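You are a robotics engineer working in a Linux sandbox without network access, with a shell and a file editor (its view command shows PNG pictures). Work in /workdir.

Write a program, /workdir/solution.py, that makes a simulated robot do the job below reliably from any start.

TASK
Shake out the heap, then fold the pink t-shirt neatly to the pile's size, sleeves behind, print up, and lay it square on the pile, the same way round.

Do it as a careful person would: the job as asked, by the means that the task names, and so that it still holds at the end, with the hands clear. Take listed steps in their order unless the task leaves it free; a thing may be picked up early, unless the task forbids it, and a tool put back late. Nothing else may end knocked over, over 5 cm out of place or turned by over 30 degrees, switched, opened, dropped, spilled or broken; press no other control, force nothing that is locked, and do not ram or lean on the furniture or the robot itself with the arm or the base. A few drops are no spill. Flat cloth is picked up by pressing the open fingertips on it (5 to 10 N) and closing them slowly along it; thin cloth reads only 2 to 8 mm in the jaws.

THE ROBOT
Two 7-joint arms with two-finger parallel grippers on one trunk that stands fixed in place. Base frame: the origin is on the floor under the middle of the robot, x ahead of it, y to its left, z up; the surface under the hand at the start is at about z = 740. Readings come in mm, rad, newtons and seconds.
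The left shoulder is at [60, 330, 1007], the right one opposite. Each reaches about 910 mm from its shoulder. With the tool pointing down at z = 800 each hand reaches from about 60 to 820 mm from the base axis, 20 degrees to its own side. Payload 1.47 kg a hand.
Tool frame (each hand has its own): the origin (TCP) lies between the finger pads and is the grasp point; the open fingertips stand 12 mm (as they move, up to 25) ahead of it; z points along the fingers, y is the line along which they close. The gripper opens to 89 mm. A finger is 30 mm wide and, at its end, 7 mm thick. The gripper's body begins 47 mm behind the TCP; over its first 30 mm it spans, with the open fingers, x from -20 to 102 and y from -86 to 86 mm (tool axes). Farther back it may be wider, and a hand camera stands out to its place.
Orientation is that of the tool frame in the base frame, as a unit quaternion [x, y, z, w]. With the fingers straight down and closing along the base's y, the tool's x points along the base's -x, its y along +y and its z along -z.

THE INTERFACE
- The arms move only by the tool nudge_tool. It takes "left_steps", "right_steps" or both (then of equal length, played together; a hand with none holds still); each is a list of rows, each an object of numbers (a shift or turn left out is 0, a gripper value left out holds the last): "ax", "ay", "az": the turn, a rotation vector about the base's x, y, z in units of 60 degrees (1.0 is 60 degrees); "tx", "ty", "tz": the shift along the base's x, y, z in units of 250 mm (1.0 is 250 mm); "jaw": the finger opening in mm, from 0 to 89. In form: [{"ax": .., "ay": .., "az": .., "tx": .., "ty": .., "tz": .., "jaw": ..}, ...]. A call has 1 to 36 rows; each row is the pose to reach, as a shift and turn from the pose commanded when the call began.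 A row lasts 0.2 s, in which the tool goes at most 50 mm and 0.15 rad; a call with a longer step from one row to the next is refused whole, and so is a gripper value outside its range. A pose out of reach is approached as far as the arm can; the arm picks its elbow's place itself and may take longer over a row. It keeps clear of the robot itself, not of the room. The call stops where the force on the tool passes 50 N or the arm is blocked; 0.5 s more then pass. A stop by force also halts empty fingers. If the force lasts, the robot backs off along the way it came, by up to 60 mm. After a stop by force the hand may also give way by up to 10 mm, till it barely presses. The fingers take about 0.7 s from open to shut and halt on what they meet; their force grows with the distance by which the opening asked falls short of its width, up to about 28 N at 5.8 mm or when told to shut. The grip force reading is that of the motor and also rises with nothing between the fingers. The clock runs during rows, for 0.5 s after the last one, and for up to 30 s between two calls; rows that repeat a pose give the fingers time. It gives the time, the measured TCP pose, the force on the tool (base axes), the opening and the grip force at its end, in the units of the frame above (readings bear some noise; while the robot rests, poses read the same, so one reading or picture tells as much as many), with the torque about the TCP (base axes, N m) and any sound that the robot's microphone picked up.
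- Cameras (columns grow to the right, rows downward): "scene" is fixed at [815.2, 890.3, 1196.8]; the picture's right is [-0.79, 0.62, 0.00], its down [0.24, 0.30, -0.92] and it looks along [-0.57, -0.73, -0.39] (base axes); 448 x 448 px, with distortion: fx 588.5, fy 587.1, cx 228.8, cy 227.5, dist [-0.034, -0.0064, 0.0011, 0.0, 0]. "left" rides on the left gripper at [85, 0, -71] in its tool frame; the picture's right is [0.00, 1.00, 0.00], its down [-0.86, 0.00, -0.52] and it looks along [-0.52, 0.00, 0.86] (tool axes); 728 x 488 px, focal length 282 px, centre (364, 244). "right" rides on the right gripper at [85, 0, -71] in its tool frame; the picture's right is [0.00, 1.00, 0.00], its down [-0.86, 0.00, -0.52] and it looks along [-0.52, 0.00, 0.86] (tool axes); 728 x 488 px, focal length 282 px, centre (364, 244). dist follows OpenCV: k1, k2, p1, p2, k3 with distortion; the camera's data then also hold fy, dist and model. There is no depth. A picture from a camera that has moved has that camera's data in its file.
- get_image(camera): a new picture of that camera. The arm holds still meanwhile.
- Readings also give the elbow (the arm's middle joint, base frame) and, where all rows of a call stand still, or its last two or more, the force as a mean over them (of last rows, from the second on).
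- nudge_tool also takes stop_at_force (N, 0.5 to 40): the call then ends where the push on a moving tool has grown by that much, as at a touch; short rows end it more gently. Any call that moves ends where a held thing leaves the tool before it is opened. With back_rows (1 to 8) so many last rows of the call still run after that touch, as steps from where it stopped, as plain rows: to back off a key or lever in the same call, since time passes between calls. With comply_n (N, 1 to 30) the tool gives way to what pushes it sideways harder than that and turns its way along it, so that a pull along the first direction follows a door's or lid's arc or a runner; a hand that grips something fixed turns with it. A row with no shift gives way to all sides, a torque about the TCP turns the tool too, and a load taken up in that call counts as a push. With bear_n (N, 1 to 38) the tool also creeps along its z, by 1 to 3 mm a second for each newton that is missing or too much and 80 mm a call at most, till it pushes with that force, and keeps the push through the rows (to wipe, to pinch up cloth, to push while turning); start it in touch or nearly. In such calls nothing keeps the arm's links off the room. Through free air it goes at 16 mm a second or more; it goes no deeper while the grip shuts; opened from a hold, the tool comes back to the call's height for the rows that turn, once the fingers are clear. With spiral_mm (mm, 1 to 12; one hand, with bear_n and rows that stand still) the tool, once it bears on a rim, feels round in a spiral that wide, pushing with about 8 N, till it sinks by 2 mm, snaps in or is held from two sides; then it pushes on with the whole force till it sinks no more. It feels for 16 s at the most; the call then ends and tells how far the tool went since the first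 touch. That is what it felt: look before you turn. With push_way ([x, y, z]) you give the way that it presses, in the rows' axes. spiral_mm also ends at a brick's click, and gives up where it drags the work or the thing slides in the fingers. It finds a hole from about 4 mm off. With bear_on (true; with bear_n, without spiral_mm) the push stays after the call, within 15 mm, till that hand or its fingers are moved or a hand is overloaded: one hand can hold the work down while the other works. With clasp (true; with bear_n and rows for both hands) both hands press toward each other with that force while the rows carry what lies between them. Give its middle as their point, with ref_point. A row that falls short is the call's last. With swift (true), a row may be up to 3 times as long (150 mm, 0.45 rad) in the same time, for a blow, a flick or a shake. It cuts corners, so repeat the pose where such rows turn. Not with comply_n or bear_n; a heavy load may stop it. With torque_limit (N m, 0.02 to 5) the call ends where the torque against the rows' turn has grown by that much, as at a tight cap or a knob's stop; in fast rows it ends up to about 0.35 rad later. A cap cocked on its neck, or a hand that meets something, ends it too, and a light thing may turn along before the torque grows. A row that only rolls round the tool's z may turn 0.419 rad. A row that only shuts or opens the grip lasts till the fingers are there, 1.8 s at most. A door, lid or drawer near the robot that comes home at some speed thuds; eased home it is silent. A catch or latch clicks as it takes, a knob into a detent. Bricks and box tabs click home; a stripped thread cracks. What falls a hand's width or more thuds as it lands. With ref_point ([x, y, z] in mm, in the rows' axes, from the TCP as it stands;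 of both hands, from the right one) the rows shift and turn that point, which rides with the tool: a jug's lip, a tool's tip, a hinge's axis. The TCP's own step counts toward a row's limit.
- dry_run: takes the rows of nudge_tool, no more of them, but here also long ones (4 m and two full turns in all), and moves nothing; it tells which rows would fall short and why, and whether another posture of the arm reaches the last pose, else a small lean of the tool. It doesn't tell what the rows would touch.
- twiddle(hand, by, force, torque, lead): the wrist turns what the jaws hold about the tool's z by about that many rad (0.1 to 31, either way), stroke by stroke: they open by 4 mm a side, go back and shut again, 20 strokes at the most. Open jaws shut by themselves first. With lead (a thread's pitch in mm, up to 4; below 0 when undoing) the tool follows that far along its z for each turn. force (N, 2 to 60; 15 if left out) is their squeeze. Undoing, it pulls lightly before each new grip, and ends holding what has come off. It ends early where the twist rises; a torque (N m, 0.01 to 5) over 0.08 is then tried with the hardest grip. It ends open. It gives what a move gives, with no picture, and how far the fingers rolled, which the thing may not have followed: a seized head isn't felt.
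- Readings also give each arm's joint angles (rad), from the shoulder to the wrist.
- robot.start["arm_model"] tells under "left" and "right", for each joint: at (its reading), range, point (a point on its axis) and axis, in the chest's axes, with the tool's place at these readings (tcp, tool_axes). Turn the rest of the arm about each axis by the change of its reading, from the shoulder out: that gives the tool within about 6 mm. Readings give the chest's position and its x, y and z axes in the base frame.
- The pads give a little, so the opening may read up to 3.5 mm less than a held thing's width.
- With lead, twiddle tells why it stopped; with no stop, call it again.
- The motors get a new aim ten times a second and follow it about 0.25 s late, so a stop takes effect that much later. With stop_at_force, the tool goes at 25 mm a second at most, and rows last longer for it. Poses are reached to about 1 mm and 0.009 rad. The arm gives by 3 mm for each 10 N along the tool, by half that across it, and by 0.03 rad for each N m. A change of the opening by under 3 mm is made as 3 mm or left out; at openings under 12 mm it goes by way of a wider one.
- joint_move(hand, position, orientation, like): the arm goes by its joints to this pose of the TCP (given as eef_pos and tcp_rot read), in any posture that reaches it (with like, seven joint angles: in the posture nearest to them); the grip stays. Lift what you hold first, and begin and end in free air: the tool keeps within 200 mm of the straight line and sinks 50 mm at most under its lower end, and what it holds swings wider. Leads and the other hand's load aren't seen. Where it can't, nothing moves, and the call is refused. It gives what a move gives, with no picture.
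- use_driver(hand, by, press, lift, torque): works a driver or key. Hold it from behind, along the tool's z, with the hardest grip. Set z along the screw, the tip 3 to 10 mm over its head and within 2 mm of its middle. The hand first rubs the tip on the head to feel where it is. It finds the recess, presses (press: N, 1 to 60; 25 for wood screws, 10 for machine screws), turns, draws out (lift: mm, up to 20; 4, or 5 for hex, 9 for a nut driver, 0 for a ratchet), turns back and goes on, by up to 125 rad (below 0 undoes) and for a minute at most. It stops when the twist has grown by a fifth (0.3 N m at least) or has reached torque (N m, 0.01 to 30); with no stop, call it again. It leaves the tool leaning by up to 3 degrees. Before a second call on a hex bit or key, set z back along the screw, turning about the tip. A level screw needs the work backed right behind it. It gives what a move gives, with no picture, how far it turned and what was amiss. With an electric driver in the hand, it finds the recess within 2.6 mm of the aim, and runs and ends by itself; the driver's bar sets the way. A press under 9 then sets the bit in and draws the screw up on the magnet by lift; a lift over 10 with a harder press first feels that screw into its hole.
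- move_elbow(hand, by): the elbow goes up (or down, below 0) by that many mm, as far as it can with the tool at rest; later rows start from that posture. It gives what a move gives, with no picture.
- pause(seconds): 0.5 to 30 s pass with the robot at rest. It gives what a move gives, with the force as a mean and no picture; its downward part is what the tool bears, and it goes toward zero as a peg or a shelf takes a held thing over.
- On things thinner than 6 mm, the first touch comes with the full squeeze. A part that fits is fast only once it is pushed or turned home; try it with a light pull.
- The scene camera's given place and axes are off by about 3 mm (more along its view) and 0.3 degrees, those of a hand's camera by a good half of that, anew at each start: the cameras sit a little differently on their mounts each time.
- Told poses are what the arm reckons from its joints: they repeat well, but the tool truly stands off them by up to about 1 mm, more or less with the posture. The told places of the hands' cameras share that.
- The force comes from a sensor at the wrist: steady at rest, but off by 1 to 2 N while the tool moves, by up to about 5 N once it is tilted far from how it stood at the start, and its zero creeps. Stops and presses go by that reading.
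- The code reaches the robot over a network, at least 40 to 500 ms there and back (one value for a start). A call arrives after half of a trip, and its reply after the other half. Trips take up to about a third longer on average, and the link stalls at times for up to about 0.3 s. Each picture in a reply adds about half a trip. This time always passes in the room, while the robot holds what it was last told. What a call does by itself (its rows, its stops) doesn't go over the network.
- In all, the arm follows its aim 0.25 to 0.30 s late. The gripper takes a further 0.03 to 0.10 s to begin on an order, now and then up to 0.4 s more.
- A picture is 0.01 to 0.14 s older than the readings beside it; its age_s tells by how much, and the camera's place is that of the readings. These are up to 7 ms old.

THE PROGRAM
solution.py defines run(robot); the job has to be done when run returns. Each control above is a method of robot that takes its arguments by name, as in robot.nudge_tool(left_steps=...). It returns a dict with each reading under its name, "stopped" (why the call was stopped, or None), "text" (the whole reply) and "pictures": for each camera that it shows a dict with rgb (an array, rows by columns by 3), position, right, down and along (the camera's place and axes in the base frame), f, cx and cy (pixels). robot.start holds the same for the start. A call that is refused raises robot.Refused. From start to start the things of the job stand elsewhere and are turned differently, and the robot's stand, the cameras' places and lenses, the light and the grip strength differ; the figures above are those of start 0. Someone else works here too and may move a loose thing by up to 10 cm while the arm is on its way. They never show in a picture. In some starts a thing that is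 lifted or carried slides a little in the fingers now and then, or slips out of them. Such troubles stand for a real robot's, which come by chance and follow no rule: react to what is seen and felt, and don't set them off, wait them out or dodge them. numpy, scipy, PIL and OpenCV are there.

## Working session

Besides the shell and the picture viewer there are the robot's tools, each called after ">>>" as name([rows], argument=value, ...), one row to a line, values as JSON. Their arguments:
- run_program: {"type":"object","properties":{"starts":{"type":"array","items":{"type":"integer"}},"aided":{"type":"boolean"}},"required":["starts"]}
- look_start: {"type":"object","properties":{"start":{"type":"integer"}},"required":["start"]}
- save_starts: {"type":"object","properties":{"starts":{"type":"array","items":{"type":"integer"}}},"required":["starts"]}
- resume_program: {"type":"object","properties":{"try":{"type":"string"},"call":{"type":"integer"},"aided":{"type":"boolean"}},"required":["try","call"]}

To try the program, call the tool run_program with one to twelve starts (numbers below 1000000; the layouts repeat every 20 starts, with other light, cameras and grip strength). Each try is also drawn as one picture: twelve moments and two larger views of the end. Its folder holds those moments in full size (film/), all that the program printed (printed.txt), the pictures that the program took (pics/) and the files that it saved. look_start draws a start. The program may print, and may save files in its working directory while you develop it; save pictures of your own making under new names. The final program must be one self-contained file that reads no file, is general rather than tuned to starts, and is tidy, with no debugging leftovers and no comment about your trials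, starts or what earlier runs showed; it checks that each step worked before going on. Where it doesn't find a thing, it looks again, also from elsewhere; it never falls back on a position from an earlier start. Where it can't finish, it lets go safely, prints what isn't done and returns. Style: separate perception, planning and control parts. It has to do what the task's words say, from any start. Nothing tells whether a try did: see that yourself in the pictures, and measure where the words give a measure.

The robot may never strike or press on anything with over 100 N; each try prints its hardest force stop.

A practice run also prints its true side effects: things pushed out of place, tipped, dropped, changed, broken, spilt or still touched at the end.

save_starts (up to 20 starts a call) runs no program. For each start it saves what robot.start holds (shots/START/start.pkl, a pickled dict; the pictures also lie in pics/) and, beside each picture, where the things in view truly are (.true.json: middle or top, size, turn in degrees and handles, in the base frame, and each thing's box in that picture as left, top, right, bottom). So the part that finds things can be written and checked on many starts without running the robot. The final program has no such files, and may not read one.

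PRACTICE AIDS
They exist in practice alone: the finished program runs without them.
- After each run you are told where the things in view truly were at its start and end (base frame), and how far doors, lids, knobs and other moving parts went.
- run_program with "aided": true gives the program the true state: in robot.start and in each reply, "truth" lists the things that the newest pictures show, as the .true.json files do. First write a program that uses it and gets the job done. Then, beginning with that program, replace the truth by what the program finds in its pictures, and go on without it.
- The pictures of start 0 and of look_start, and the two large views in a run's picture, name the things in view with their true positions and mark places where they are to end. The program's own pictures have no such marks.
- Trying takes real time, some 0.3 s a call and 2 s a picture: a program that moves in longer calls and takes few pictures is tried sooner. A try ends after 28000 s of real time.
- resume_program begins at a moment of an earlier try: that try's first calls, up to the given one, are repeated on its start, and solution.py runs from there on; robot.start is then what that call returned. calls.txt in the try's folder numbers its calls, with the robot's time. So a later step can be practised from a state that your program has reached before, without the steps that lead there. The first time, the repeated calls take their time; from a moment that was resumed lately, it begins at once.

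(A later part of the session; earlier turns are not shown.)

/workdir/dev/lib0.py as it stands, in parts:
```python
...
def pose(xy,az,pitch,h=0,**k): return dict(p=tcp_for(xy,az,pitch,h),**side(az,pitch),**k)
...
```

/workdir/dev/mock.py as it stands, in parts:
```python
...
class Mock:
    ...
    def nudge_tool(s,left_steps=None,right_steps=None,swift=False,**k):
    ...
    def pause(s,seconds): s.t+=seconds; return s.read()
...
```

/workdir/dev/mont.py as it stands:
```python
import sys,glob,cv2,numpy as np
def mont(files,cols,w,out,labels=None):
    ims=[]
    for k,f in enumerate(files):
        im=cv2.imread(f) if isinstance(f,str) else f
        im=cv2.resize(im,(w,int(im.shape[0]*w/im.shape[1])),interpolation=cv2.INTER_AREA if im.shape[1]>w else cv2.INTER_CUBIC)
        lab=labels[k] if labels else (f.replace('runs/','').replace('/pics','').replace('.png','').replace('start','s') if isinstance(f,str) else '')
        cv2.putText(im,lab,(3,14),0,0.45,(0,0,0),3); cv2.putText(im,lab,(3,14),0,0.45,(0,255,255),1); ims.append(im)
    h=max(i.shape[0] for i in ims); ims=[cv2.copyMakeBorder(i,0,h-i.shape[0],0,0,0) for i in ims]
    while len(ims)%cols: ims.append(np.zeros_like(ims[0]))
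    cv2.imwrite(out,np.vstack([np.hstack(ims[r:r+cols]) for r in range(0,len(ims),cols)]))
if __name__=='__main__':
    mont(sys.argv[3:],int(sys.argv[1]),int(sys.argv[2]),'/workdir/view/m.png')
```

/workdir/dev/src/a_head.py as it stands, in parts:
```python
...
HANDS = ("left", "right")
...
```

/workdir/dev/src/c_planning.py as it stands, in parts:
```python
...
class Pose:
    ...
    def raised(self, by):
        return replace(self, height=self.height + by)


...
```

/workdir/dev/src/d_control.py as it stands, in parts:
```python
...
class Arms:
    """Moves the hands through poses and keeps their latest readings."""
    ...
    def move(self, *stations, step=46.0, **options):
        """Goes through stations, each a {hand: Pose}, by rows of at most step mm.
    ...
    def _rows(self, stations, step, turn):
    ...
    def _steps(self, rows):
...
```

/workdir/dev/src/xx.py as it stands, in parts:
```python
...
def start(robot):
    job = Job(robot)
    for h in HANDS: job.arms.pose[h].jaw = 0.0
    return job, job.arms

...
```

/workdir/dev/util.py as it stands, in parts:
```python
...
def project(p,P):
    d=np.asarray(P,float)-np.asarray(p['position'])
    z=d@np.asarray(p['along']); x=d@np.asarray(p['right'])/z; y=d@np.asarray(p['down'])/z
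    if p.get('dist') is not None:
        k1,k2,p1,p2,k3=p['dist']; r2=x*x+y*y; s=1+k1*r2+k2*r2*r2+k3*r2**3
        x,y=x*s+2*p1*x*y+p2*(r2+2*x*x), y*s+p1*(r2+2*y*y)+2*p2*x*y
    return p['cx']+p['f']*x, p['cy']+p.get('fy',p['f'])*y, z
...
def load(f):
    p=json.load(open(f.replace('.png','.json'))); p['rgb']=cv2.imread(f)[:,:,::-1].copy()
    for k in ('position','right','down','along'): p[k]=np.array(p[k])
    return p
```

>>> run_program(starts=[400,403,405,412,414,415,417,418,410,402,407,419])

```text
start 400: the program ran to its end; ended at 264 s after 96 calls; force stops 0; side effects: none; picture: runs/032_start400/film.png
truly, at the start (base frame, mm): pink t-shirt middle [530.0, 390.0, 765.0], its own corners (two of the hem, then the upper outer ends) [[517.0, 361.0, 741.0], [546.0, 286.0, 741.0], [504.0, 313.0, 745.0], [540.0, 450.0, 748.0]], the middle of its top edge [452.0, 316.0, 742.0], 25% lying open; folded pink t-shirt middle [501.0, 77.0, 770.0], turned -98.0 degrees; folded pink t-shirt middle [506.0, 81.0, 750.0], turned -101.0 degrees
truly, at the end (base frame, mm): pink t-shirt middle [489.0, 82.0, 791.0], its own corners (two of the hem, then the upper outer ends) [[531.0, 69.0, 782.0], [533.0, 8.0, 788.0], [521.0, 99.0, 791.0], [502.0, 53.0, 782.0]], the middle of its top edge [599.0, 56.0, 781.0], 32% lying open; folded pink t-shirt middle [501.0, 77.0, 770.0], turned -98.0 degrees; folded pink t-shirt middle [506.0, 81.0, 750.0], turned -101.0 degrees
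The shirt lies folded on the pile.

start 403: the program ran to its end; ended at 311 s after 109 calls; force stops 0; side effects: none; picture: runs/032_start403/film.png
truly, at the start (base frame, mm): pink t-shirt middle [516.0, 376.0, 763.0], its own corners (two of the hem, then the upper outer ends) [[427.0, 393.0, 742.0], [468.0, 311.0, 755.0], [533.0, 274.0, 750.0], [524.0, 483.0, 741.0]], the middle of its top edge [601.0, 303.0, 753.0], 24% lying open; folded pink t-shirt middle [509.0, 62.0, 770.0], turned -84.0 degrees; folded pink t-shirt middle [515.0, 70.0, 750.0], turned -87.0 degrees
truly, at the end (base frame, mm): pink t-shirt middle [499.0, 66.0, 793.0], its own corners (two of the hem, then the upper outer ends) [[581.0, 84.0, 782.0], [542.0, 27.0, 788.0], [538.0, 76.0, 783.0], [512.0, 43.0, 783.0]], the middle of its top edge [596.0, 72.0, 782.0], 30% lying open; folded pink t-shirt middle [509.0, 62.0, 770.0], turned -84.0 degrees; folded pink t-shirt middle [515.0, 70.0, 750.0], turned -87.0 degrees
The shirt lies folded on the pile.

start 405: the program ran to its end; ended at 271 s after 95 calls; force stops 0; side effects: none; picture: runs/032_start405/film.png
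truly, at the start (base frame, mm): pink t-shirt middle [530.0, 370.0, 765.0], its own corners (two of the hem, then the upper outer ends) [[514.0, 397.0, 741.0], [437.0, 419.0, 741.0], [483.0, 437.0, 745.0], [572.0, 327.0, 748.0]], the middle of its top edge [517.0, 477.0, 742.0], 24% lying open; folded pink t-shirt middle [458.0, 93.0, 770.0], turned -94.0 degrees; folded pink t-shirt middle [464.0, 97.0, 750.0], turned -96.0 degrees
truly, at the end (base frame, mm): pink t-shirt middle [451.0, 95.0, 792.0], its own corners (two of the hem, then the upper outer ends) [[505.0, 76.0, 782.0], [540.0, 13.0, 780.0], [467.0, 120.0, 792.0], [462.0, 63.0, 782.0]], the middle of its top edge [550.0, 85.0, 785.0], 29% lying open; folded pink t-shirt middle [458.0, 93.0, 770.0], turned -94.0 degrees; folded pink t-shirt middle [464.0, 97.0, 750.0], turned -96.0 degrees
The shirt lies folded on the pile.

start 412: the program ran to its end; ended at 508 s after 181 calls; force stops 0; side effects: none; picture: runs/032_start412/film.png
truly, at the start (base frame, mm): pink t-shirt middle [524.0, 390.0, 763.0], its own corners (two of the hem, then the upper outer ends) [[575.0, 466.0, 742.0], [483.0, 459.0, 755.0], [424.0, 414.0, 750.0], [620.0, 341.0, 741.0]], the middle of its top edge [425.0, 340.0, 753.0], 24% lying open; folded pink t-shirt middle [490.0, 41.0, 770.0], turned -81.0 degrees; folded pink t-shirt middle [495.0, 50.0, 750.0], turned -84.0 degrees
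truly, at the end (base frame, mm): pink t-shirt middle [477.0, 41.0, 792.0], its own corners (two of the hem, then the upper outer ends) [[541.0, 41.0, 782.0], [575.0, 22.0, 782.0], [478.0, 77.0, 792.0], [509.0, 18.0, 782.0]], the middle of its top edge [577.0, 39.0, 788.0], 29% lying open; folded pink t-shirt middle [490.0, 41.0, 770.0], turned -81.0 degrees; folded pink t-shirt middle [495.0, 50.0, 750.0], turned -84.0 degrees
The shirt lies folded on the pile.

start 414: the program ran to its end; ended at 548 s after 204 calls; force stops 0; side effects: none; picture: runs/032_start414/film.png
truly, at the start (base frame, mm): pink t-shirt middle [529.0, 371.0, 763.0], its own corners (two of the hem, then the upper outer ends) [[505.0, 283.0, 742.0], [590.0, 318.0, 755.0], [631.0, 380.0, 750.0], [423.0, 386.0, 741.0]], the middle of its top edge [607.0, 451.0, 753.0], 24% lying open; folded pink t-shirt middle [497.0, 39.0, 770.0], turned -102.0 degrees; folded pink t-shirt middle [501.0, 42.0, 750.0], turned -105.0 degrees
truly, at the end (base frame, mm): pink t-shirt middle [485.0, 45.0, 791.0], its own corners (two of the hem, then the upper outer ends) [[576.0, 35.0, 782.0], [561.0, -19.0, 784.0], [504.0, 79.0, 790.0], [492.0, 15.0, 782.0]], the middle of its top edge [572.0, 21.0, 795.0], 30% lying open; folded pink t-shirt middle [497.0, 39.0, 770.0], turned -102.0 degrees; folded pink t-shirt middle [501.0, 42.0, 750.0], turned -105.0 degrees
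The shirt lies folded on the pile.

start 415: the program ran to its end; ended at 368 s after 133 calls; force stops 0; side effects: none; picture: runs/032_start415/film.png
truly, at the start (base frame, mm): pink t-shirt middle [516.0, 384.0, 763.0], its own corners (two of the hem, then the upper outer ends) [[468.0, 461.0, 742.0], [435.0, 375.0, 755.0], [452.0, 303.0, 750.0], [600.0, 450.0, 741.0]], the middle of its top edge [520.0, 272.0, 753.0], 24% lying open; folded pink t-shirt middle [498.0, 53.0, 770.0], turned -86.0 degrees; folded pink t-shirt middle [504.0, 58.0, 750.0], turned -89.0 degrees
truly, at the end (base frame, mm): pink t-shirt middle [490.0, 53.0, 791.0], its own corners (two of the hem, then the upper outer ends) [[556.0, 46.0, 782.0], [563.0, -5.0, 785.0], [516.0, 80.0, 790.0], [497.0, 15.0, 782.0]], the middle of its top edge [594.0, 64.0, 782.0], 29% lying open; folded pink t-shirt middle [498.0, 53.0, 770.0], turned -86.0 degrees; folded pink t-shirt middle [504.0, 58.0, 750.0], turned -89.0 degrees
The shirt lies folded on the pile.

start 417: the program ran to its end; ended at 255 s after 97 calls; force stops 0; side effects: none; picture: runs/032_start417/film.png
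truly, at the start (base frame, mm): pink t-shirt middle [523.0, 391.0, 765.0], its own corners (two of the hem, then the upper outer ends) [[532.0, 361.0, 741.0], [602.0, 322.0, 741.0], [553.0, 315.0, 745.0], [491.0, 442.0, 748.0]], the middle of its top edge [511.0, 283.0, 742.0], 25% lying open; folded pink t-shirt middle [441.0, 23.0, 770.0], turned -106.0 degrees; folded pink t-shirt middle [445.0, 26.0, 750.0], turned -108.0 degrees
truly, at the end (base frame, mm): pink t-shirt middle [436.0, 28.0, 792.0], its own corners (two of the hem, then the upper outer ends) [[481.0, 3.0, 782.0], [492.0, -19.0, 786.0], [471.0, 55.0, 792.0], [438.0, -12.0, 782.0]], the middle of its top edge [542.0, 4.0, 779.0], 29% lying open; folded pink t-shirt middle [441.0, 23.0, 770.0], turned -106.0 degrees; folded pink t-shirt middle [445.0, 26.0, 750.0], turned -108.0 degrees
The shirt lies folded on the pile.

start 418: the program ran to its end; ended at 399 s after 143 calls; force stops 1, the hardest at 50 N; side effects: none; picture: runs/032_start418/film.png
truly, at the start (base frame, mm): pink t-shirt middle [533.0, 388.0, 765.0], its own corners (two of the hem, then the upper outer ends) [[512.0, 364.0, 741.0], [516.0, 284.0, 741.0], [484.0, 323.0, 745.0], [561.0, 442.0, 748.0]], the middle of its top edge [435.0, 342.0, 742.0], 25% lying open; folded pink t-shirt middle [419.0, 81.0, 770.0], turned -90.0 degrees; folded pink t-shirt middle [425.0, 86.0, 750.0], turned -92.0 degrees
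truly, at the end (base frame, mm): pink t-shirt middle [417.0, 78.0, 792.0], its own corners (two of the hem, then the upper outer ends) [[491.0, 68.0, 782.0], [474.0, 20.0, 785.0], [439.0, 109.0, 799.0], [439.0, 47.0, 782.0]], the middle of its top edge [511.0, 75.0, 785.0], 28% lying open; folded pink t-shirt middle [419.0, 81.0, 770.0], turned -90.0 degrees; folded pink t-shirt middle [425.0, 86.0, 750.0], turned -92.0 degrees
Starting afresh: a move was cut short: stopped in row 2 (right hand): the force on the tool passed its limit at 50 N (the readings are from after the stop); the commanded pose is now the measured one
The shirt lies folded on the pile.

start 410: the program ran to its end; ended at 660 s after 218 calls; force stops 0; side effects: none; picture: runs/032_start410/film.png
truly, at the start (base frame, mm): pink t-shirt middle [533.0, 374.0, 763.0], its own corners (two of the hem, then the upper outer ends) [[556.0, 286.0, 742.0], [612.0, 359.0, 755.0], [617.0, 433.0, 750.0], [433.0, 334.0, 741.0]], the middle of its top edge [560.0, 482.0, 753.0], 24% lying open; folded pink t-shirt middle [438.0, 46.0, 770.0], turned -102.0 degrees; folded pink t-shirt middle [443.0, 50.0, 750.0], turned -105.0 degrees
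truly, at the end (base frame, mm): pink t-shirt middle [431.0, 55.0, 791.0], its own corners (two of the hem, then the upper outer ends) [[507.0, 31.0, 789.0], [519.0, -13.0, 782.0], [448.0, 77.0, 791.0], [420.0, 28.0, 782.0]], the middle of its top edge [517.0, 36.0, 796.0], 30% lying open; folded pink t-shirt middle [438.0, 46.0, 770.0], turned -102.0 degrees; folded pink t-shirt middle [443.0, 50.0, 750.0], turned -105.0 degrees
The shirt lies folded on the pile.

start 402: the program ran to its end; ended at 265 s after 97 calls; force stops 0; side effects: none; picture: runs/032_start402/film.png
truly, at the start (base frame, mm): pink t-shirt middle [536.0, 381.0, 765.0], its own corners (two of the hem, then the upper outer ends) [[505.0, 377.0, 741.0], [456.0, 313.0, 741.0], [457.0, 362.0, 745.0], [592.0, 404.0, 748.0]], the middle of its top edge [432.0, 409.0, 742.0], 25% lying open; folded pink t-shirt middle [429.0, 29.0, 770.0], turned -95.0 degrees; folded pink t-shirt middle [434.0, 34.0, 750.0], turned -98.0 degrees
truly, at the end (base frame, mm): pink t-shirt middle [423.0, 29.0, 792.0], its own corners (two of the hem, then the upper outer ends) [[506.0, 18.0, 782.0], [504.0, 3.0, 782.0], [453.0, 62.0, 790.0], [431.0, -13.0, 782.0]], the middle of its top edge [520.0, 15.0, 790.0], 27% lying open; folded pink t-shirt middle [429.0, 29.0, 770.0], turned -95.0 degrees; folded pink t-shirt middle [434.0, 34.0, 750.0], turned -98.0 degrees
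The shirt lies folded on the pile.

start 407: the program ran to its end; ended at 366 s after 125 calls; force stops 0; side effects: none; picture: runs/032_start407/film.png
truly, at the start (base frame, mm): pink t-shirt middle [515.0, 385.0, 765.0], its own corners (two of the hem, then the upper outer ends) [[544.0, 374.0, 741.0], [618.0, 406.0, 741.0], [593.0, 363.0, 745.0], [455.0, 392.0, 748.0]], the middle of its top edge [593.0, 310.0, 742.0], 25% lying open; folded pink t-shirt middle [445.0, 41.0, 770.0], turned -88.0 degrees; folded pink t-shirt middle [451.0, 47.0, 750.0], turned -90.0 degrees
truly, at the end (base frame, mm): pink t-shirt middle [445.0, 46.0, 792.0], its own corners (two of the hem, then the upper outer ends) [[504.0, 37.0, 782.0], [540.0, -31.0, 778.0], [458.0, 60.0, 791.0], [463.0, 22.0, 782.0]], the middle of its top edge [542.0, 42.0, 781.0], 29% lying open; folded pink t-shirt middle [445.0, 41.0, 770.0], turned -88.0 degrees; folded pink t-shirt middle [451.0, 47.0, 750.0], turned -90.0 degrees
Starting afresh: a move was cut short: stopped in row 3 (left hand): the arm was blocked (arm near the other arm); the commanded pose is now the measured one
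The shirt lies folded on the pile.

start 419: the program ran to its end; ended at 320 s after 120 calls; force stops 0; side effects: none; picture: runs/032_start419/film.png
truly, at the start (base frame, mm): pink t-shirt middle [514.0, 380.0, 765.0], its own corners (two of the hem, then the upper outer ends) [[545.0, 383.0, 741.0], [597.0, 444.0, 741.0], [594.0, 395.0, 745.0], [457.0, 359.0, 748.0]], the middle of its top edge [617.0, 347.0, 742.0], 24% lying open; folded pink t-shirt middle [517.0, 80.0, 770.0], turned -126.0 degrees; folded pink t-shirt middle [518.0, 84.0, 750.0], turned -129.0 degrees
truly, at the end (base frame, mm): pink t-shirt middle [507.0, 85.0, 792.0], its own corners (two of the hem, then the upper outer ends) [[569.0, 44.0, 782.0], [529.0, 14.0, 787.0], [546.0, 90.0, 792.0], [503.0, 63.0, 784.0]], the middle of its top edge [583.0, 14.0, 783.0], 30% lying open; folded pink t-shirt middle [517.0, 80.0, 770.0], turned -126.0 degrees; folded pink t-shirt middle [518.0, 84.0, 750.0], turned -129.0 degrees
The shirt lies folded on the pile.
```

```bash
cd /workdir; python3 dev/fin2.py 4 400 032; cp view/m.png view/fin032.png; grep -n -i -B6 -A6 "50 N" runs/032_start418/calls.txt | cut -c1-260 | head -60; cat dev/seq.py
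```

```text
"""seq.py NNN..: replays the perception of final-build runs from their pictures and calls"""
import sys,glob,re,json; sys.path.insert(0,'/workdir/dev'); sys.path.insert(0,'/workdir')
from util import *
import solution as S
for d in sorted(sum([glob.glob(f'/workdir/runs/{a}*') for a in sys.argv[1:]],[])):
    s=int(d.split('start')[-1])
    T=json.load(open(f'/workdir/shots/{s%20}/pics/000_right.true.json'))['things']
    P=sorted([t for t in T if 'folded' in t['name']],key=lambda t:-t['centre'][2])[0]
    TF=S.Frame(np.array(P['centre'][:2]),P['yaw']+90)
    F=[f for f in sorted(glob.glob(d+'/pics/*t.png')) if '/000_' not in f]
    pile=None; out=[]
    for k in range(0,len(F)-1,2):
        L=load(F[k]); r=load(F[k+1]); v=S.TableView(L)
        if pile is None:
            pile=S.find_pile(r,v)
            if pile is None: out.append('nopile'); continue
            first=k; out.append(f'pile err {TF.from_table(pile.frame.origin).round()} {pile.frame.way-TF.way:.1f} h{pile.height:.0f} {pile.size.round()}')
        n=F[k][-12:-9]
        if L['position'][1]<460 and k>first:
            st=S.find_pile(r,v)
            if st is None: out.append(f'\n  {n} INSPECT none'); continue
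            e=pile.frame.from_table(st.frame.to_table(st.outline))
            out.append(f"\n  {n} INSPECT {S.faults_of(st,pile)} h{st.height-pile.height:.0f} turn {S.wrapped(st.frame.way-pile.frame.way):.1f} print {pile.print_frame.from_table(st.print_frame.origin).round()} over {(e.min(0)+pile.size/2).round()} {(e.max(0)-pile.size/2).round()} sq {S.cv2.contourArea(e.astype('f4'))/np.prod(np.ptp(e,axis=0)):.2f}")
        else:
            sh=S.find_shirt(v,pile)
            if sh is None: out.append(f'{n}:none'); continue
            pile=pile.found_again(r)
            h=S.find_half(sh,pile)
            out.append(f'{n}:half({h.length:.0f},{h.left_reach:.0f},{h.frame.way:.0f})' if h else f'{n}:{S.match_flat_shape(sh)[1]:.2f}'.replace('0.','.'))
    print(s,*out)
```

View /workdir/view/fin032.png

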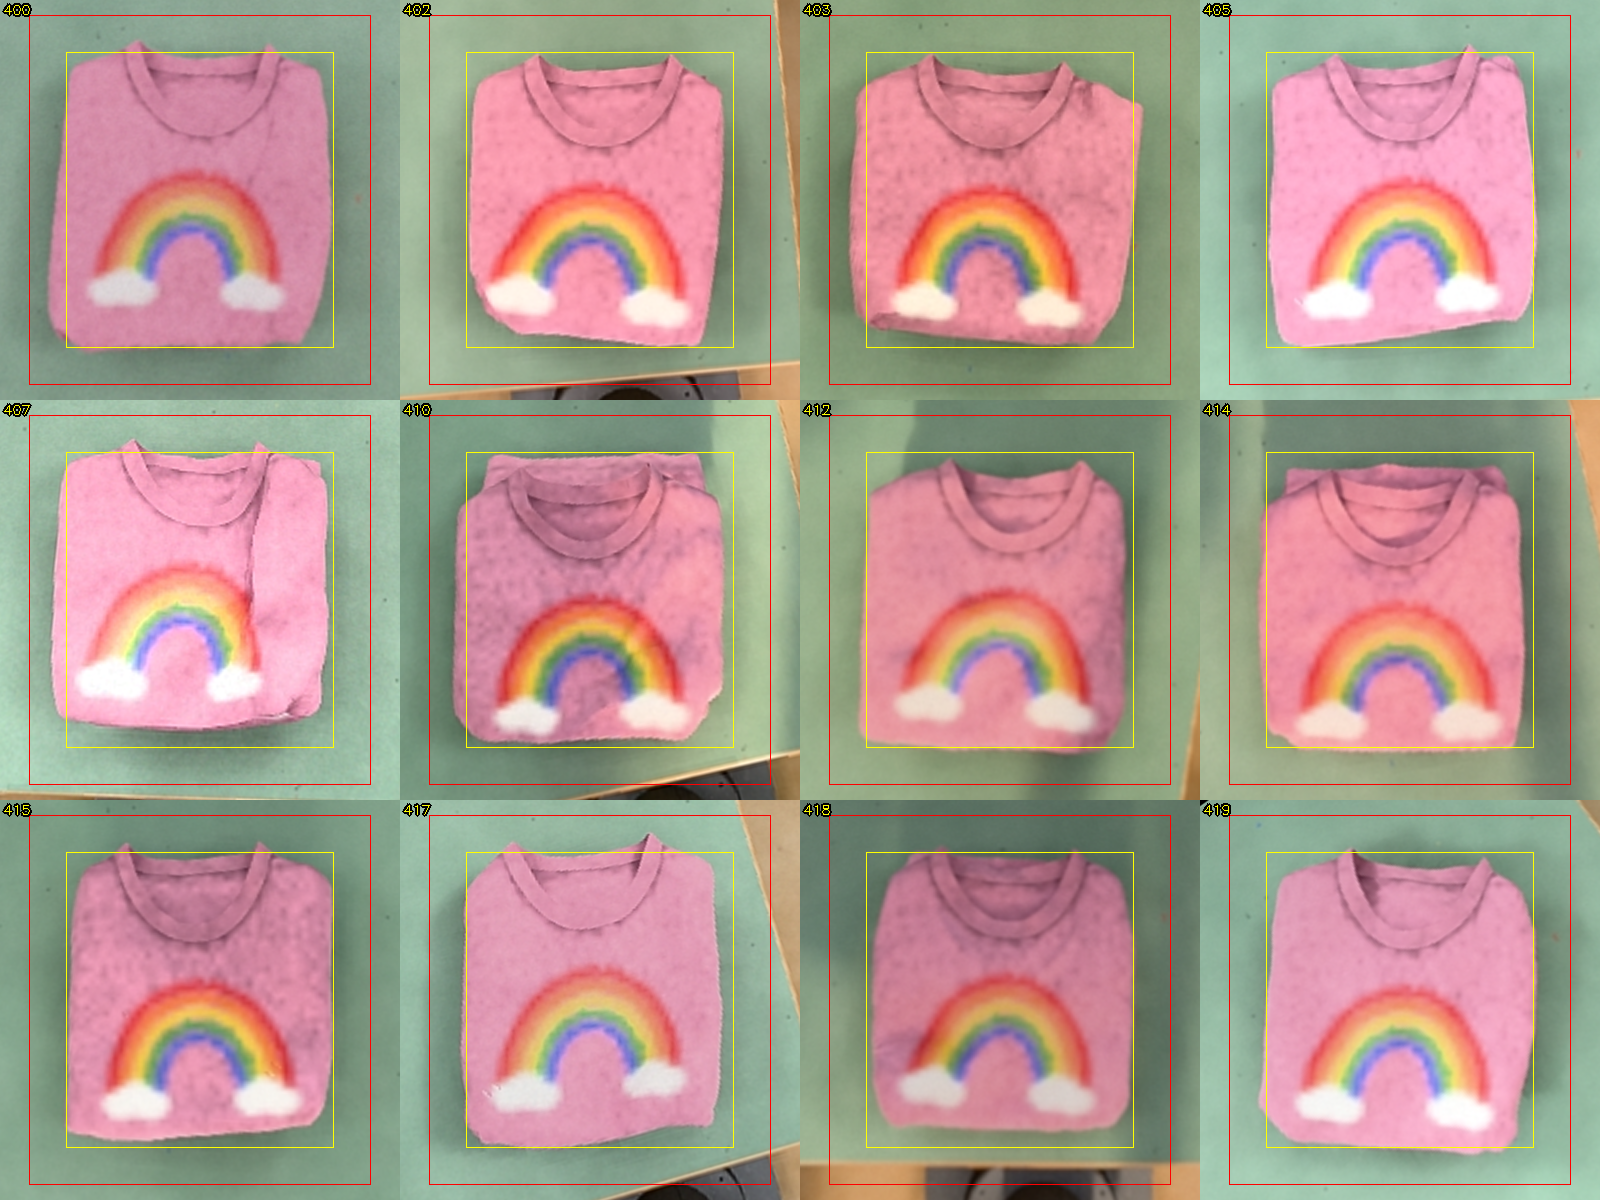

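View /workdir/runs/032_start418/film.png

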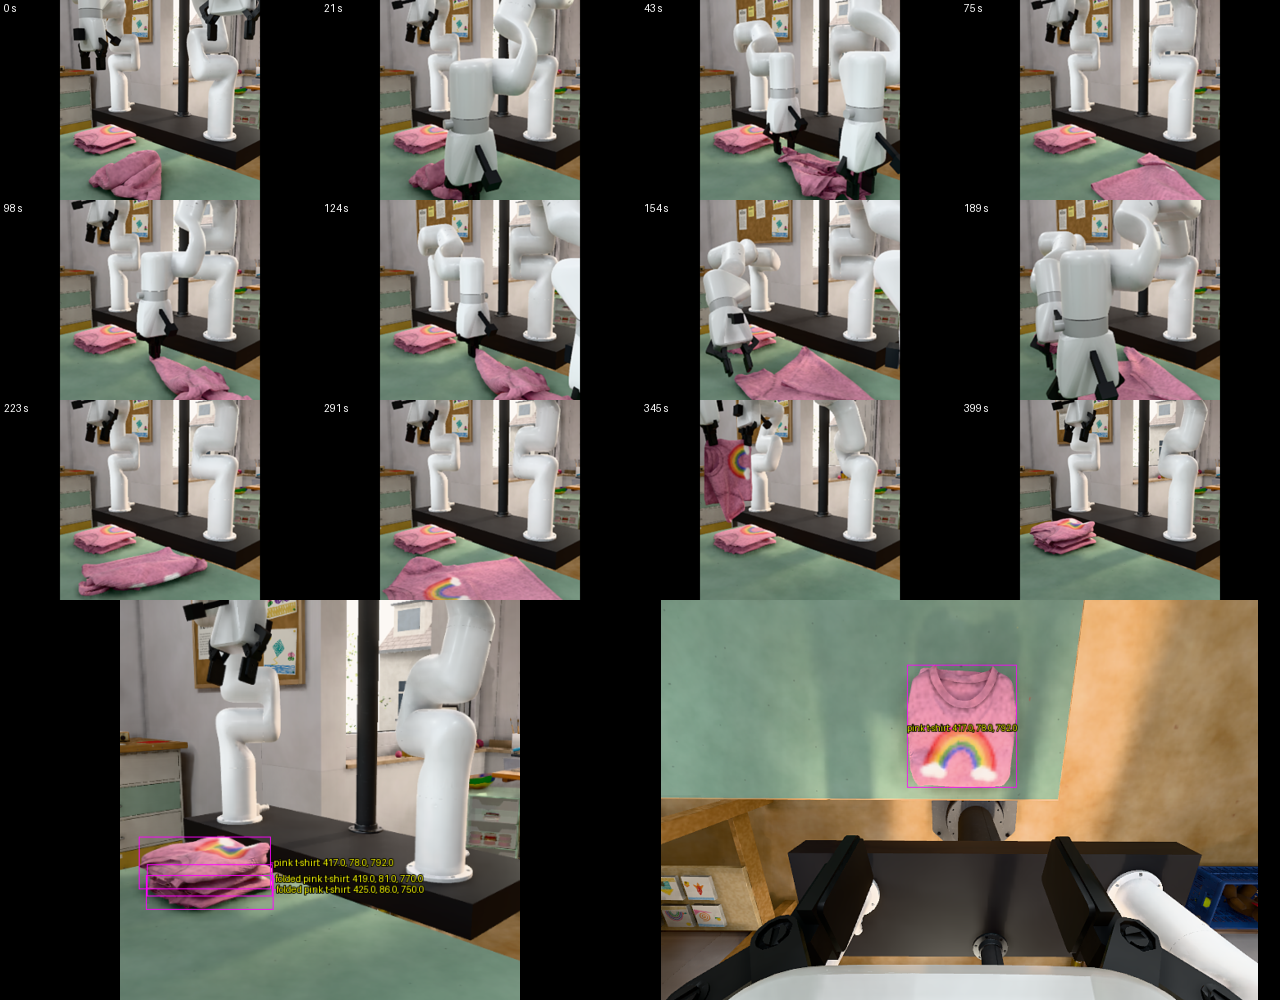

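```bash
cd /workdir; ls runs/032_start418; sed -n 1,100p runs/032_start418/calls.txt | cut -c1-200; python3 dev/seq.py 032
```

```text
calls.txt
film
film.png
pics
printed.txt
solution.py
1 4.9 s nudge_tool
2 6.7 s nudge_tool
3 7.0 s get_image
4 7.5 s get_image
5 11.5 s nudge_tool
6 13.6 s nudge_tool
7 20.6 s nudge_tool
8 24.4 s nudge_tool
9 27.7 s nudge_tool
10 32.5 s nudge_tool
11 33.8 s nudge_tool
12 37.6 s nudge_tool
13 37.9 s get_image
14 38.3 s get_image
15 42.5 s nudge_tool
16 44.4 s nudge_tool
17 46.2 s nudge_tool
18 53.8 s nudge_tool
19 57.6 s nudge_tool
20 60.4 s nudge_tool
21 61.4 s nudge_tool
22 64.3 s nudge_tool
23 70.2 s nudge_tool
24 71.4 s nudge_tool
25 75.1 s nudge_tool
26 75.4 s get_image
27 75.8 s get_image
28 79.3 s nudge_tool
29 81.5 s nudge_tool
30 84.3 s nudge_tool
31 89.9 s nudge_tool
32 93.2 s nudge_tool
33 98.0 s nudge_tool
34 99.4 s nudge_tool
35 103.3 s nudge_tool
36 103.5 s get_image
37 104.0 s get_image
38 108.7 s nudge_tool
39 110.6 s nudge_tool
40 112.5 s nudge_tool
41 124.1 s nudge_tool
42 127.5 s nudge_tool
43 130.4 s nudge_tool
44 132.2 s nudge_tool
45 135.2 s nudge_tool
46 141.4 s nudge_tool
47 143.4 s nudge_tool
48 147.8 s nudge_tool
49 148.1 s get_image
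50 148.5 s get_image
51 154.0 s nudge_tool
52 156.1 s nudge_tool
53 158.2 s nudge_tool
54 161.2 s nudge_tool
55 165.8 s nudge_tool
56 168.1 s nudge_tool
57 169.2 s nudge_tool
58 172.1 s nudge_tool
59 177.8 s nudge_tool
60 179.2 s nudge_tool
61 183.5 s nudge_tool
62 183.7 s get_image
63 184.2 s get_image
64 188.9 s nudge_tool
65 190.7 s nudge_tool
66 192.8 s nudge_tool
67 199.8 s nudge_tool
68 204.3 s nudge_tool
69 206.5 s nudge_tool
70 207.6 s nudge_tool
71 211.2 s nudge_tool
72 216.6 s nudge_tool
73 219.0 s nudge_tool
74 222.6 s nudge_tool
75 222.8 s get_image
76 223.2 s get_image
77 227.8 s nudge_tool
78 229.7 s nudge_tool
79 231.6 s nudge_tool
80 243.4 s nudge_tool
81 247.9 s nudge_tool
82 249.6 s nudge_tool
83 251.3 s nudge_tool
84 254.2 s nudge_tool
85 260.2 s nudge_tool
86 261.6 s nudge_tool
87 266.6 s nudge_tool
88 266.9 s get_image
89 267.3 s get_image
90 271.9 s nudge_tool
91 273.7 s nudge_tool
92 275.5 s nudge_tool
93 276.8 s nudge_tool
94 279.0 s nudge_tool
95 283.4 s nudge_tool
96 284.8 s nudge_tool
97 287.8 s nudge_tool
98 291.1 s nudge_tool
99 291.4 s get_image
100 291.9 s get_image
400 pile err [-1.  2.] -1.4 h39 [189. 170.] 004:.26 018:.37 036:.69 053:.50 071:.91 084:half(208,195,-4) 
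  123 INSPECT [] h26 turn 1.1 print [12.  7.] over [-9. -6.] [11. 13.] sq 0.87
402 pile err [0. 4.] -1.0 h37 [193. 172.] 004:.26 019:.36 037:.66 054:.50 072:.91 086:half(197,179,-0) 
  125 INSPECT [] h25 turn -3.3 print [3. 6.] over [-3. -1.] [-0. -1.] sq 0.88
403 pile err [-1.  2.] -1.2 h41 [189. 171.] 004:.26 018:.46 036:.65 055:.71 072:.50 090:.92 102:half(196,191,0) 
  139 INSPECT [] h26 turn -3.9 print [4. 9.] over [ -1. -11.] [ 3. 12.] sq 0.86
405 pile err [ 1. -2.] -0.7 h40 [188. 169.] 004:.27 019:.36 037:.68 055:.51 071:.85 084:half(198,203,-3) 
  122 INSPECT [] h26 turn 4.6 print [6. 1.] over [-7. -6.] [7. 5.] sq 0.86
407 pile err [2. 4.] -1.0 h45 [189. 170.] 004:.26 018:.47 036:.71 053:.67 071:.52 088:.88 100:half(203,209,-4) 119:half(199,215,-5) 
  157 INSPECT [] h23 turn 1.4 print [19. 13.] over [ 6. -5.] [9. 9.] sq 0.91
410 pile err [2. 3.] -0.3 h45 [189. 168.] 004:.25 018:.42 039:.51 053:.40 070:.43 083:.51 100:.72 115:.46 130:.90 143:.56 158:.76 173:.57 188:.89 202:half(205,182,71) 216:.93 227:half(209,193,-2) 
  262 INSPECT [] h30 turn 2.7 print [-4.  6.] over [-2. -2.] [0. 9.] sq 0.90
412 pile err [-2.  4.] -3.5 h34 [194. 177.] 004:.26 018:.41 036:.58 050:.26 067:.89 080:.49 096:.72 112:.74 127:.52 142:.91 157:.57 172:.91 184:half(203,214,-2) 
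  219 INSPECT [] h29 turn -2.9 print [2. 4.] over [-3. -4.] [1. 1.] sq 0.89
414 pile err [-3.  1.] -1.3 h30 [193. 176.] 004:.25 018:.39 036:.51 050:.34 067:.44 081:.40 097:.59 109:.45 124:.70 139:.72 154:.49 169:.91 184:.61 198:.91 210:half(198,202,-2) 
  245 INSPECT [] h27 turn -0.2 print [-10.   3.] over [-5. -1.] [-1.  6.] sq 0.92
415 pile err [ 1. -1.] -1.0 h39 [190. 172.] 004:.26 019:.40 037:.47 052:.36 069:.71 086:.73 102:.49 119:.93 131:half(201,194,-3) 
  167 INSPECT [] h23 turn 1.7 print [3. 3.] over [-2. -4.] [10.  5.] sq 0.89
417 pile err [2. 4.] 0.1 h40 [192. 173.] 004:.26 018:.37 036:.69 053:.51 070:.91 083:half(214,204,-4) 
  123 INSPECT [] h24 turn 7.9 print [15.  6.] over [-5. -1.] [13.  3.] sq 0.87
418 pile err [3. 0.] -1.2 h33 [194. 172.] 004:.26 018:.35 035:.51 050:.34 067:.67 083:.72 100:.51 115:.92 128:.92 139:half(194,183,-1) 
  176 INSPECT [] h22 turn -2.3 print [9. 0.] over [ 4. -8.] [4. 1.] sq 0.91
419 pile err [-1.  1.] -0.4 h36 [192. 173.] 004:.26 017:.47 036:.68 054:.65 070:.70 087:.47 102:.90 115:half(200,191,-2) 
  150 INSPECT [] h27 turn 0.6 print [2. 1.] over [-6. -6.] [4. 6.] sq 0.88
```

```bash
cd /workdir; cat > /tmp/v7.py <<'EOF'
import sys,glob; sys.path.insert(0,'/workdir/dev'); sys.path.insert(0,'/workdir')
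from util import *
from mont import mont
ims=[];names=[]
def td(f,c,z,r=230,W=460):
    p=load(f); g=np.linspace(r,-r,W); U,V=np.meshgrid(g,g,indexing='ij')
    u,v,_=project(p,np.dstack([c[0]+U,c[1]+V,np.full_like(U,z)])); ims.append(cv2.remap(p['rgb'],u.astype('f4'),v.astype('f4'),cv2.INTER_CUBIC)[:,:,::-1].copy()); names.append(f[14:].replace('pics/',''))
td('/workdir/runs/032_start407/pics/100_left.png',(430,440),745)
td('/workdir/runs/032_start407/pics/119_left.png',(430,440),745)
td('/workdir/runs/032_start407/pics/157_left.png',(445,41),795,140)
td('/workdir/runs/032_start410/pics/262_left.png',(438,46),795,140)
for s,box in ((407,None),(410,None)):
    fs=sorted(glob.glob(f'/workdir/runs/032_start{s}/film/*')); print(fs[-4:])
mont(ims,4,400,'/workdir/view/m.png',names)
EOF
python3 /tmp/v7.py; sed -n 74,100p runs/032_start407/calls.txt | tr '\n' ';'
cp solution.py /tmp/final032.py
cat > solution.py <<'EOF'
def run(robot):
    print(robot.start["text"])
    r = robot.pause(seconds=0.5); print(r["text"])
    r = robot.nudge_tool(left_steps=[{"tz":0.1}], right_steps=[{"tz":0.1}]); print(r["text"])
EOF
```

```text
['/workdir/runs/032_start407/film/08_228s.png', '/workdir/runs/032_start407/film/09_273s.png', '/workdir/runs/032_start407/film/10_326s.png', '/workdir/runs/032_start407/film/11_366s.png']
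['/workdir/runs/032_start410/film/08_323s.png', '/workdir/runs/032_start410/film/09_432s.png', '/workdir/runs/032_start410/film/10_546s.png', '/workdir/runs/032_start410/film/11_660s.png']
74 227.6 s nudge_tool;75 228.1 s get_image;76 228.8 s get_image;77 234.6 s nudge_tool;78 237.3 s nudge_tool;79 240.2 s nudge_tool;80 242.4 s nudge_tool;81 245.4 s nudge_tool;82 247.8 s nudge_tool;83 249.4 s nudge_tool;84 252.0 s nudge_tool;85 258.4 s nudge_tool;86 260.2 s nudge_tool;87 262.4 s nudge_tool;88 266.4 s nudge_tool;89 269.8 s nudge_tool;90 272.7 s joint_move;91 273.1 s get_image;92 273.9 s get_image;93 279.1 s nudge_tool;94 281.9 s nudge_tool;95 284.2 s nudge_tool;96 286.2 s nudge_tool;97 290.8 s nudge_tool;98 297.3 s nudge_tool;99 302.3 s nudge_tool;100 305.7 s nudge_tool;
```

View /workdir/view/m.png

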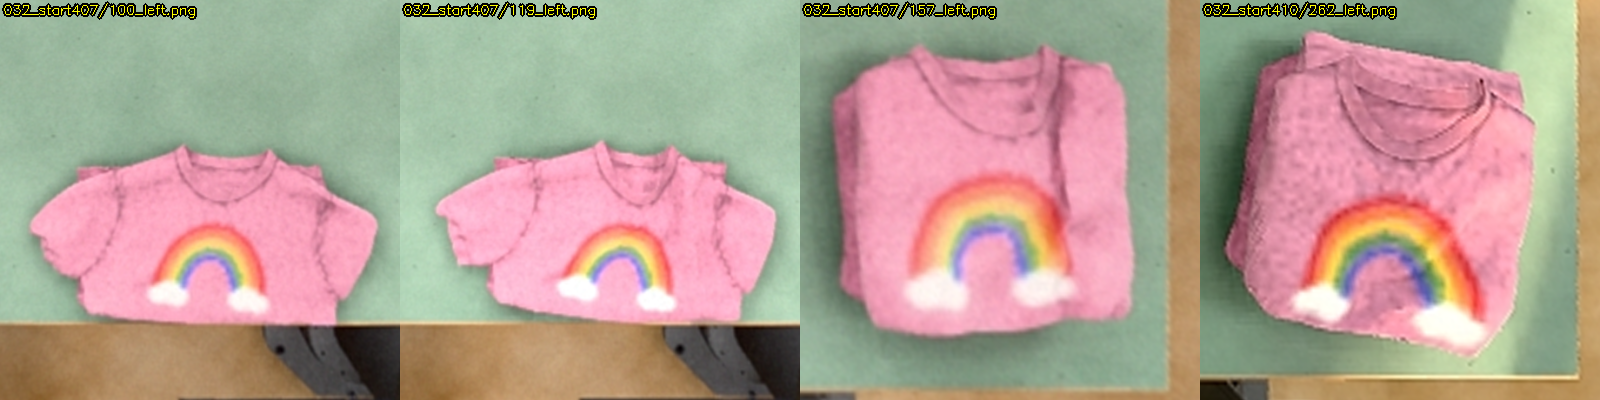

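View /workdir/runs/032_start407/film.png

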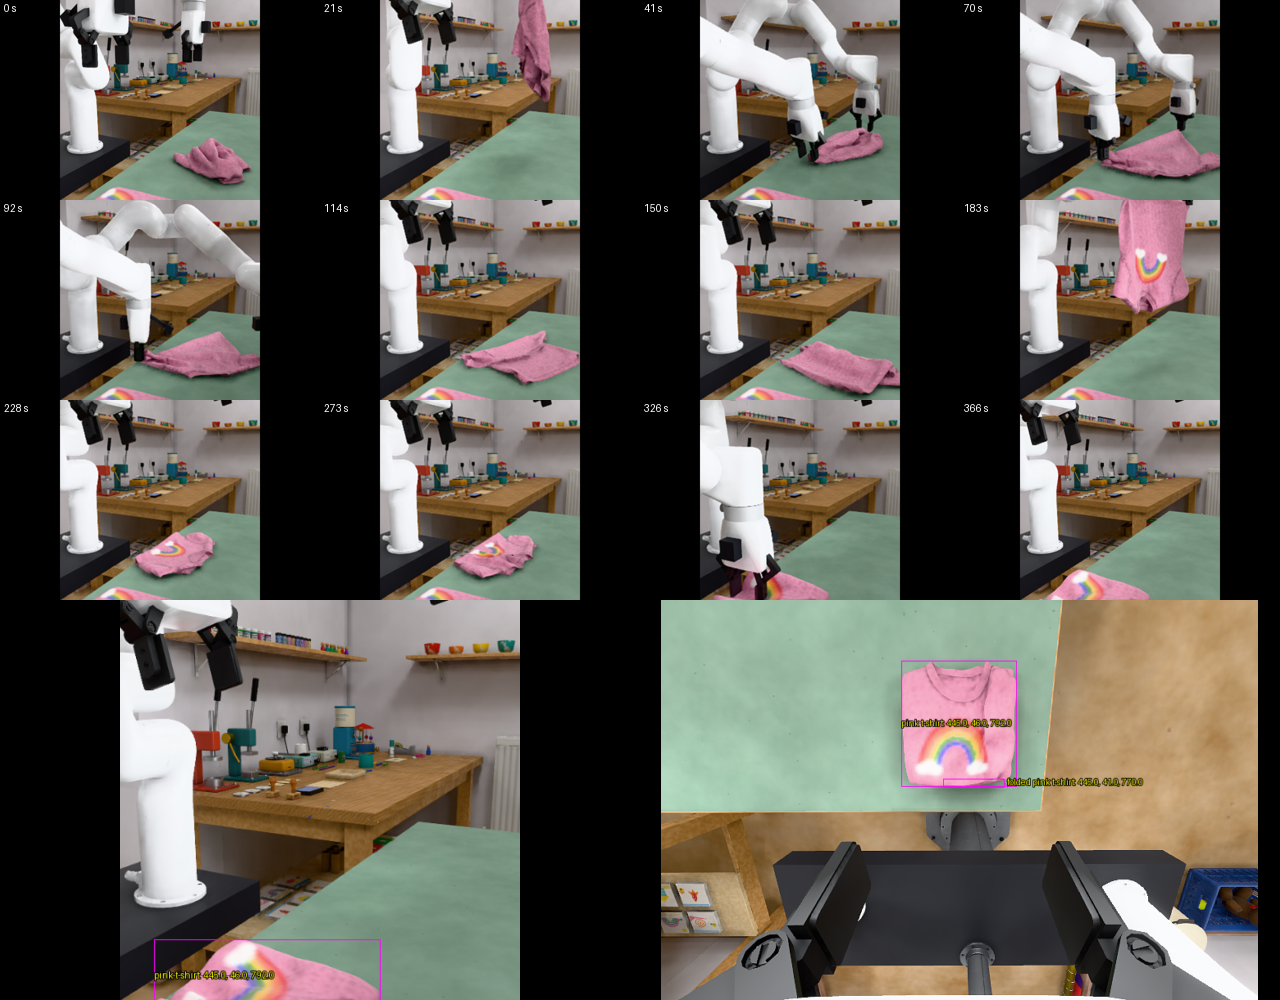

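>>> resume_program(try="032_start418", call=92)

```text
start 418: the program ran to its end; ended at 279 s after 2 calls; force stops 0; side effects: none; picture: runs/033_start418/film.png
truly, at the start (base frame, mm): pink t-shirt middle [533.0, 388.0, 765.0], its own corners (two of the hem, then the upper outer ends) [[512.0, 364.0, 741.0], [516.0, 284.0, 741.0], [484.0, 323.0, 745.0], [561.0, 442.0, 748.0]], the middle of its top edge [435.0, 342.0, 742.0], 25% lying open; folded pink t-shirt middle [419.0, 81.0, 770.0], turned -90.0 degrees; folded pink t-shirt middle [425.0, 86.0, 750.0], turned -92.0 degrees
truly, at the end (base frame, mm): pink t-shirt middle [536.0, 438.0, 745.0], its own corners (two of the hem, then the upper outer ends) [[428.0, 661.0, 744.0], [303.0, 402.0, 743.0], [527.0, 255.0, 741.0], [681.0, 541.0, 741.0]], the middle of its top edge [687.0, 354.0, 742.0], 91% lying open; folded pink t-shirt middle [425.0, 86.0, 750.0], turned -92.0 degrees; folded pink t-shirt middle [419.0, 81.0, 770.0], turned -90.0 degrees
ft_tcp_rot: [0.853, 0.522, 0.001, 0.0]
left_wrist_force: [-0.3, 0.5, 1.7]
left_torque: [-0.04, -0.09, 0.01]
left_opening: 39.5
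left_grip_force: 0.1
left_joint angles: [-0.103, 0.674, -0.351, 1.747, 0.311, 0.775, 0.492]
left_elbow: [278.0, 371.3, 1204.9]
right_eef_pos: [473.1, 323.6, 769.8]
right_tcp_rot: [0.844, 0.513, 0.133, -0.083]
right_wrist_force: [-0.1, 0.6, 0.7]
right_torque: [-0.1, -0.03, -0.02]
right_opening: 39.5
right_grip_force: 0.1
right_joint angles: [1.012, 1.143, -0.021, 0.939, 0.072, 0.749, -0.131]
right_elbow: [213.9, -86.2, 1080.9]
left joints allow a turn about the tool's z of: [4.363, -2.967]
chest position: [-0.2, 0.0, 1006.9]
chest axes: [[1.0, 0.0, 0.0001], [0.0, 1.0, 0.0], [-0.0001, 0.0, 1.0]]
stopped in row 1 (left hand): the force on the tool changed by as much as was asked; the commanded pose now lies on the row's line, as far along as the tool got
time: 276.7
left_eef_pos: [595.1, 561.5, 766.0]
left_tcp_rot: [0.853, 0.522, 0.001, 0.0]
left_wrist_force: [0.1, 0.4, 1.6]
left_mean force: [-0.07, 0.49, 1.63]
left_torque: [-0.01, -0.03, 0.01]
left_opening: 39.5
left_grip_force: 0.2
left_joint angles: [-0.103, 0.674, -0.351, 1.747, 0.311, 0.773, 0.492]
left_elbow: [278.0, 371.3, 1204.9]
right_eef_pos: [473.2, 323.6, 769.8]
right_tcp_rot: [0.844, 0.513, 0.133, -0.083]
right_wrist_force: [-0.2, 0.3, 0.4]
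right_mean force: [-0.12, 0.47, 0.37]
right_torque: [-0.06, -0.04, -0.02]
right_opening: 39.5
right_grip_force: 0.0
right_joint angles: [1.012, 1.143, -0.021, 0.939, 0.072, 0.749, -0.131]
right_elbow: [213.9, -86.2, 1080.9]
chest position: [-0.1, 0.0, 1006.9]
chest axes: [[1.0, 0.0, 0.0], [0.0, 1.0, 0.0], [0.0, 0.0, 1.0]]
time: 278.5
left_eef_pos: [594.7, 561.5, 790.8]
left_tcp_rot: [0.853, 0.522, 0.001, 0.0]
left_wrist_force: [-0.7, 0.0, 0.4]
left_torque: [-0.01, -0.1, 0.01]
left_opening: 39.1
left_grip_force: 0.0
left_joint angles: [-0.093, 0.627, -0.367, 1.745, 0.291, 0.82, 0.504]
left_elbow: [269.0, 368.0, 1216.0]
right_eef_pos: [473.1, 323.1, 792.8]
right_tcp_rot: [0.844, 0.513, 0.133, -0.083]
right_wrist_force: [0.0, 0.2, -0.3]
right_torque: [-0.02, 0.01, 0.0]
right_opening: 39.5
right_grip_force: 0.0
right_joint angles: [1.011, 1.1, -0.021, 0.949, 0.068, 0.78, -0.127]
right_elbow: [212.2, -89.1, 1093.0]
left joints allow a turn about the tool's z of: [4.363, -2.967]
right joints allow a turn about the tool's z of: [3.491, -3.142]
chest position: [-0.1, 0.0, 1006.9]
chest axes: [[1.0, 0.0, 0.0], [0.0, 1.0, 0.0], [0.0, 0.0, 1.0]]
```

```bash
cd /workdir; grep -h -H "Starting afresh" runs/02[3-4]_*/printed.txt runs/03[0-2]_*/printed.txt | cut -c1-170; cat dev/coll.py | head -70
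```

```text
runs/024_start103/printed.txt:Starting afresh: the cloth has left the fingers
runs/024_start110/printed.txt:Starting afresh: the cloth has left the fingers
runs/030_start212/printed.txt:Starting afresh: the cloth has left the fingers
runs/030_start214/printed.txt:Starting afresh: the cloth has left the fingers
runs/031_start304/printed.txt:Starting afresh: the cloth has left the fingers
runs/031_start306/printed.txt:Starting afresh: the cloth has left the fingers
runs/031_start309/printed.txt:Starting afresh: a move was cut short: stopped in row 4 (left hand): the arm was blocked (arm near the other arm); the commanded pose is now
runs/032_start407/printed.txt:Starting afresh: a move was cut short: stopped in row 3 (left hand): the arm was blocked (arm near the other arm); the commanded pose is now
runs/032_start418/printed.txt:Starting afresh: a move was cut short: stopped in row 2 (right hand): the force on the tool passed its limit at 50 N (the readings are from 
import sys,pickle,numpy as np,runpy,os
sys.path.insert(0,'/workdir/dev')
from kin import Kin
am=pickle.load(open('/workdir/shots/0/start.pkl','rb'))['arm_model']
K={h:Kin(am[h]) for h in am}
def segd(a,b,c,d):
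    t=np.linspace(0,1,15)[:,None]; P=a+(b-a)*t; Q=c+(d-c)*t
    return np.linalg.norm(P[:,None]-Q[None],axis=-1).min()
def chain(h,q):
    p,R,_,P=K[h].fk(np.array(q,float))
    return dict(up=(P[0],P[2]),fore=(P[3],P[4]),wr=(P[4],P[6]),hand=(P[6],p-R[:,2]*110))
def clear(ql,qr):
    a,b=chain('left',ql),chain('right',qr)
    return min((round(segd(*a[i],*b[j])),i,j) for i in a for j in b)
def natural(h,pose):
    """posture with the elbow on top"""
    k=K[h]; p=pose.tcp(); R=pose.rotation().as_matrix()
    sh=k.P[0]; w=p-R[:,2]*247; b=np.arctan2(w[1]-sh[1],w[0]-sh[0])
    q=np.array([b*(1 if h=='right' else -1),0.3,0,1.5,0,1.2,0.])
    best=None
    for q7 in (0,2,-2):
        q[6]=q7; qq=q.copy(); rng=k.rng.copy(); k.rng[2]=[-1e-3,1e-3]; k.rng[6]=[-9,9]
        qq,e,er=k.ik(qq,p,R,60); k.rng=rng
        if best is None or e+100*er<best[1]+100*best[2]: best=(qq,e,er)
        if e<1 and er<0.01: break
    return best
if __name__=='__main__':
    for ql,qr in [([1.4,-0.1,-1.4,1.6,-0.1,1.7,0.0],[1.3,0.6,-0.1,1.0,-0.2,1.2,-1.8]),([1.3,-0.1,-1.2,1.8,-0.1,1.6,0.0],[1.1,0.6,0.3,1.0,-0.4,1.2,-1.7]),
      ([0.5,0.1,-0.1,1.4,0.1,1.8,0.2],[0.7,0.1,0.5,1.5,-0.2,1.4,-1.7]),([-1.5,1.1,1.8,2.1,-1.0,1.6,0.6],[1.2,0.8,0.2,1.3,-0.6,1.1,-1.0]),
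      ([0.3,0.3,-0.3,2.2,0.1,0.8,-0.1],[1.2,1.1,0.3,1.0,-0.7,1.1,-1.5])]:
        print(clear(ql,qr), K['left'].fk(np.array(ql))[3][[3,4]].round(), K['right'].fk(np.array(qr))[3][[3,4]].round())
```

```bash
cd /workdir; cp /tmp/final032.py solution.py; cat >> solution.py <<'EOF'


def run(robot):
    arms = Arms(robot)
    for h in HANDS: arms.pose[h] = replace(arms.pose[h], jaw=40.0)
    st = [{hand: replace(arms.pose[hand].raised(-depth), jaw=40.0 * share) for hand in HANDS}
          for depth, share in ((1.7, 1.0), (1.4, 0.7), (1.1, 0.4), (0.8, 0.0))]
    print(arms._steps(arms._rows(st, 46.0, 0.14))["right_steps"])
    try: arms.move(*st)
    except Setback as s: print("SETBACK", s)
    r = arms.readings
    print({k: r[k] for k in r if any(w in k for w in ("force", "eef", "opening", "time", "torque"))})
EOF
```

```text
(no output)
```

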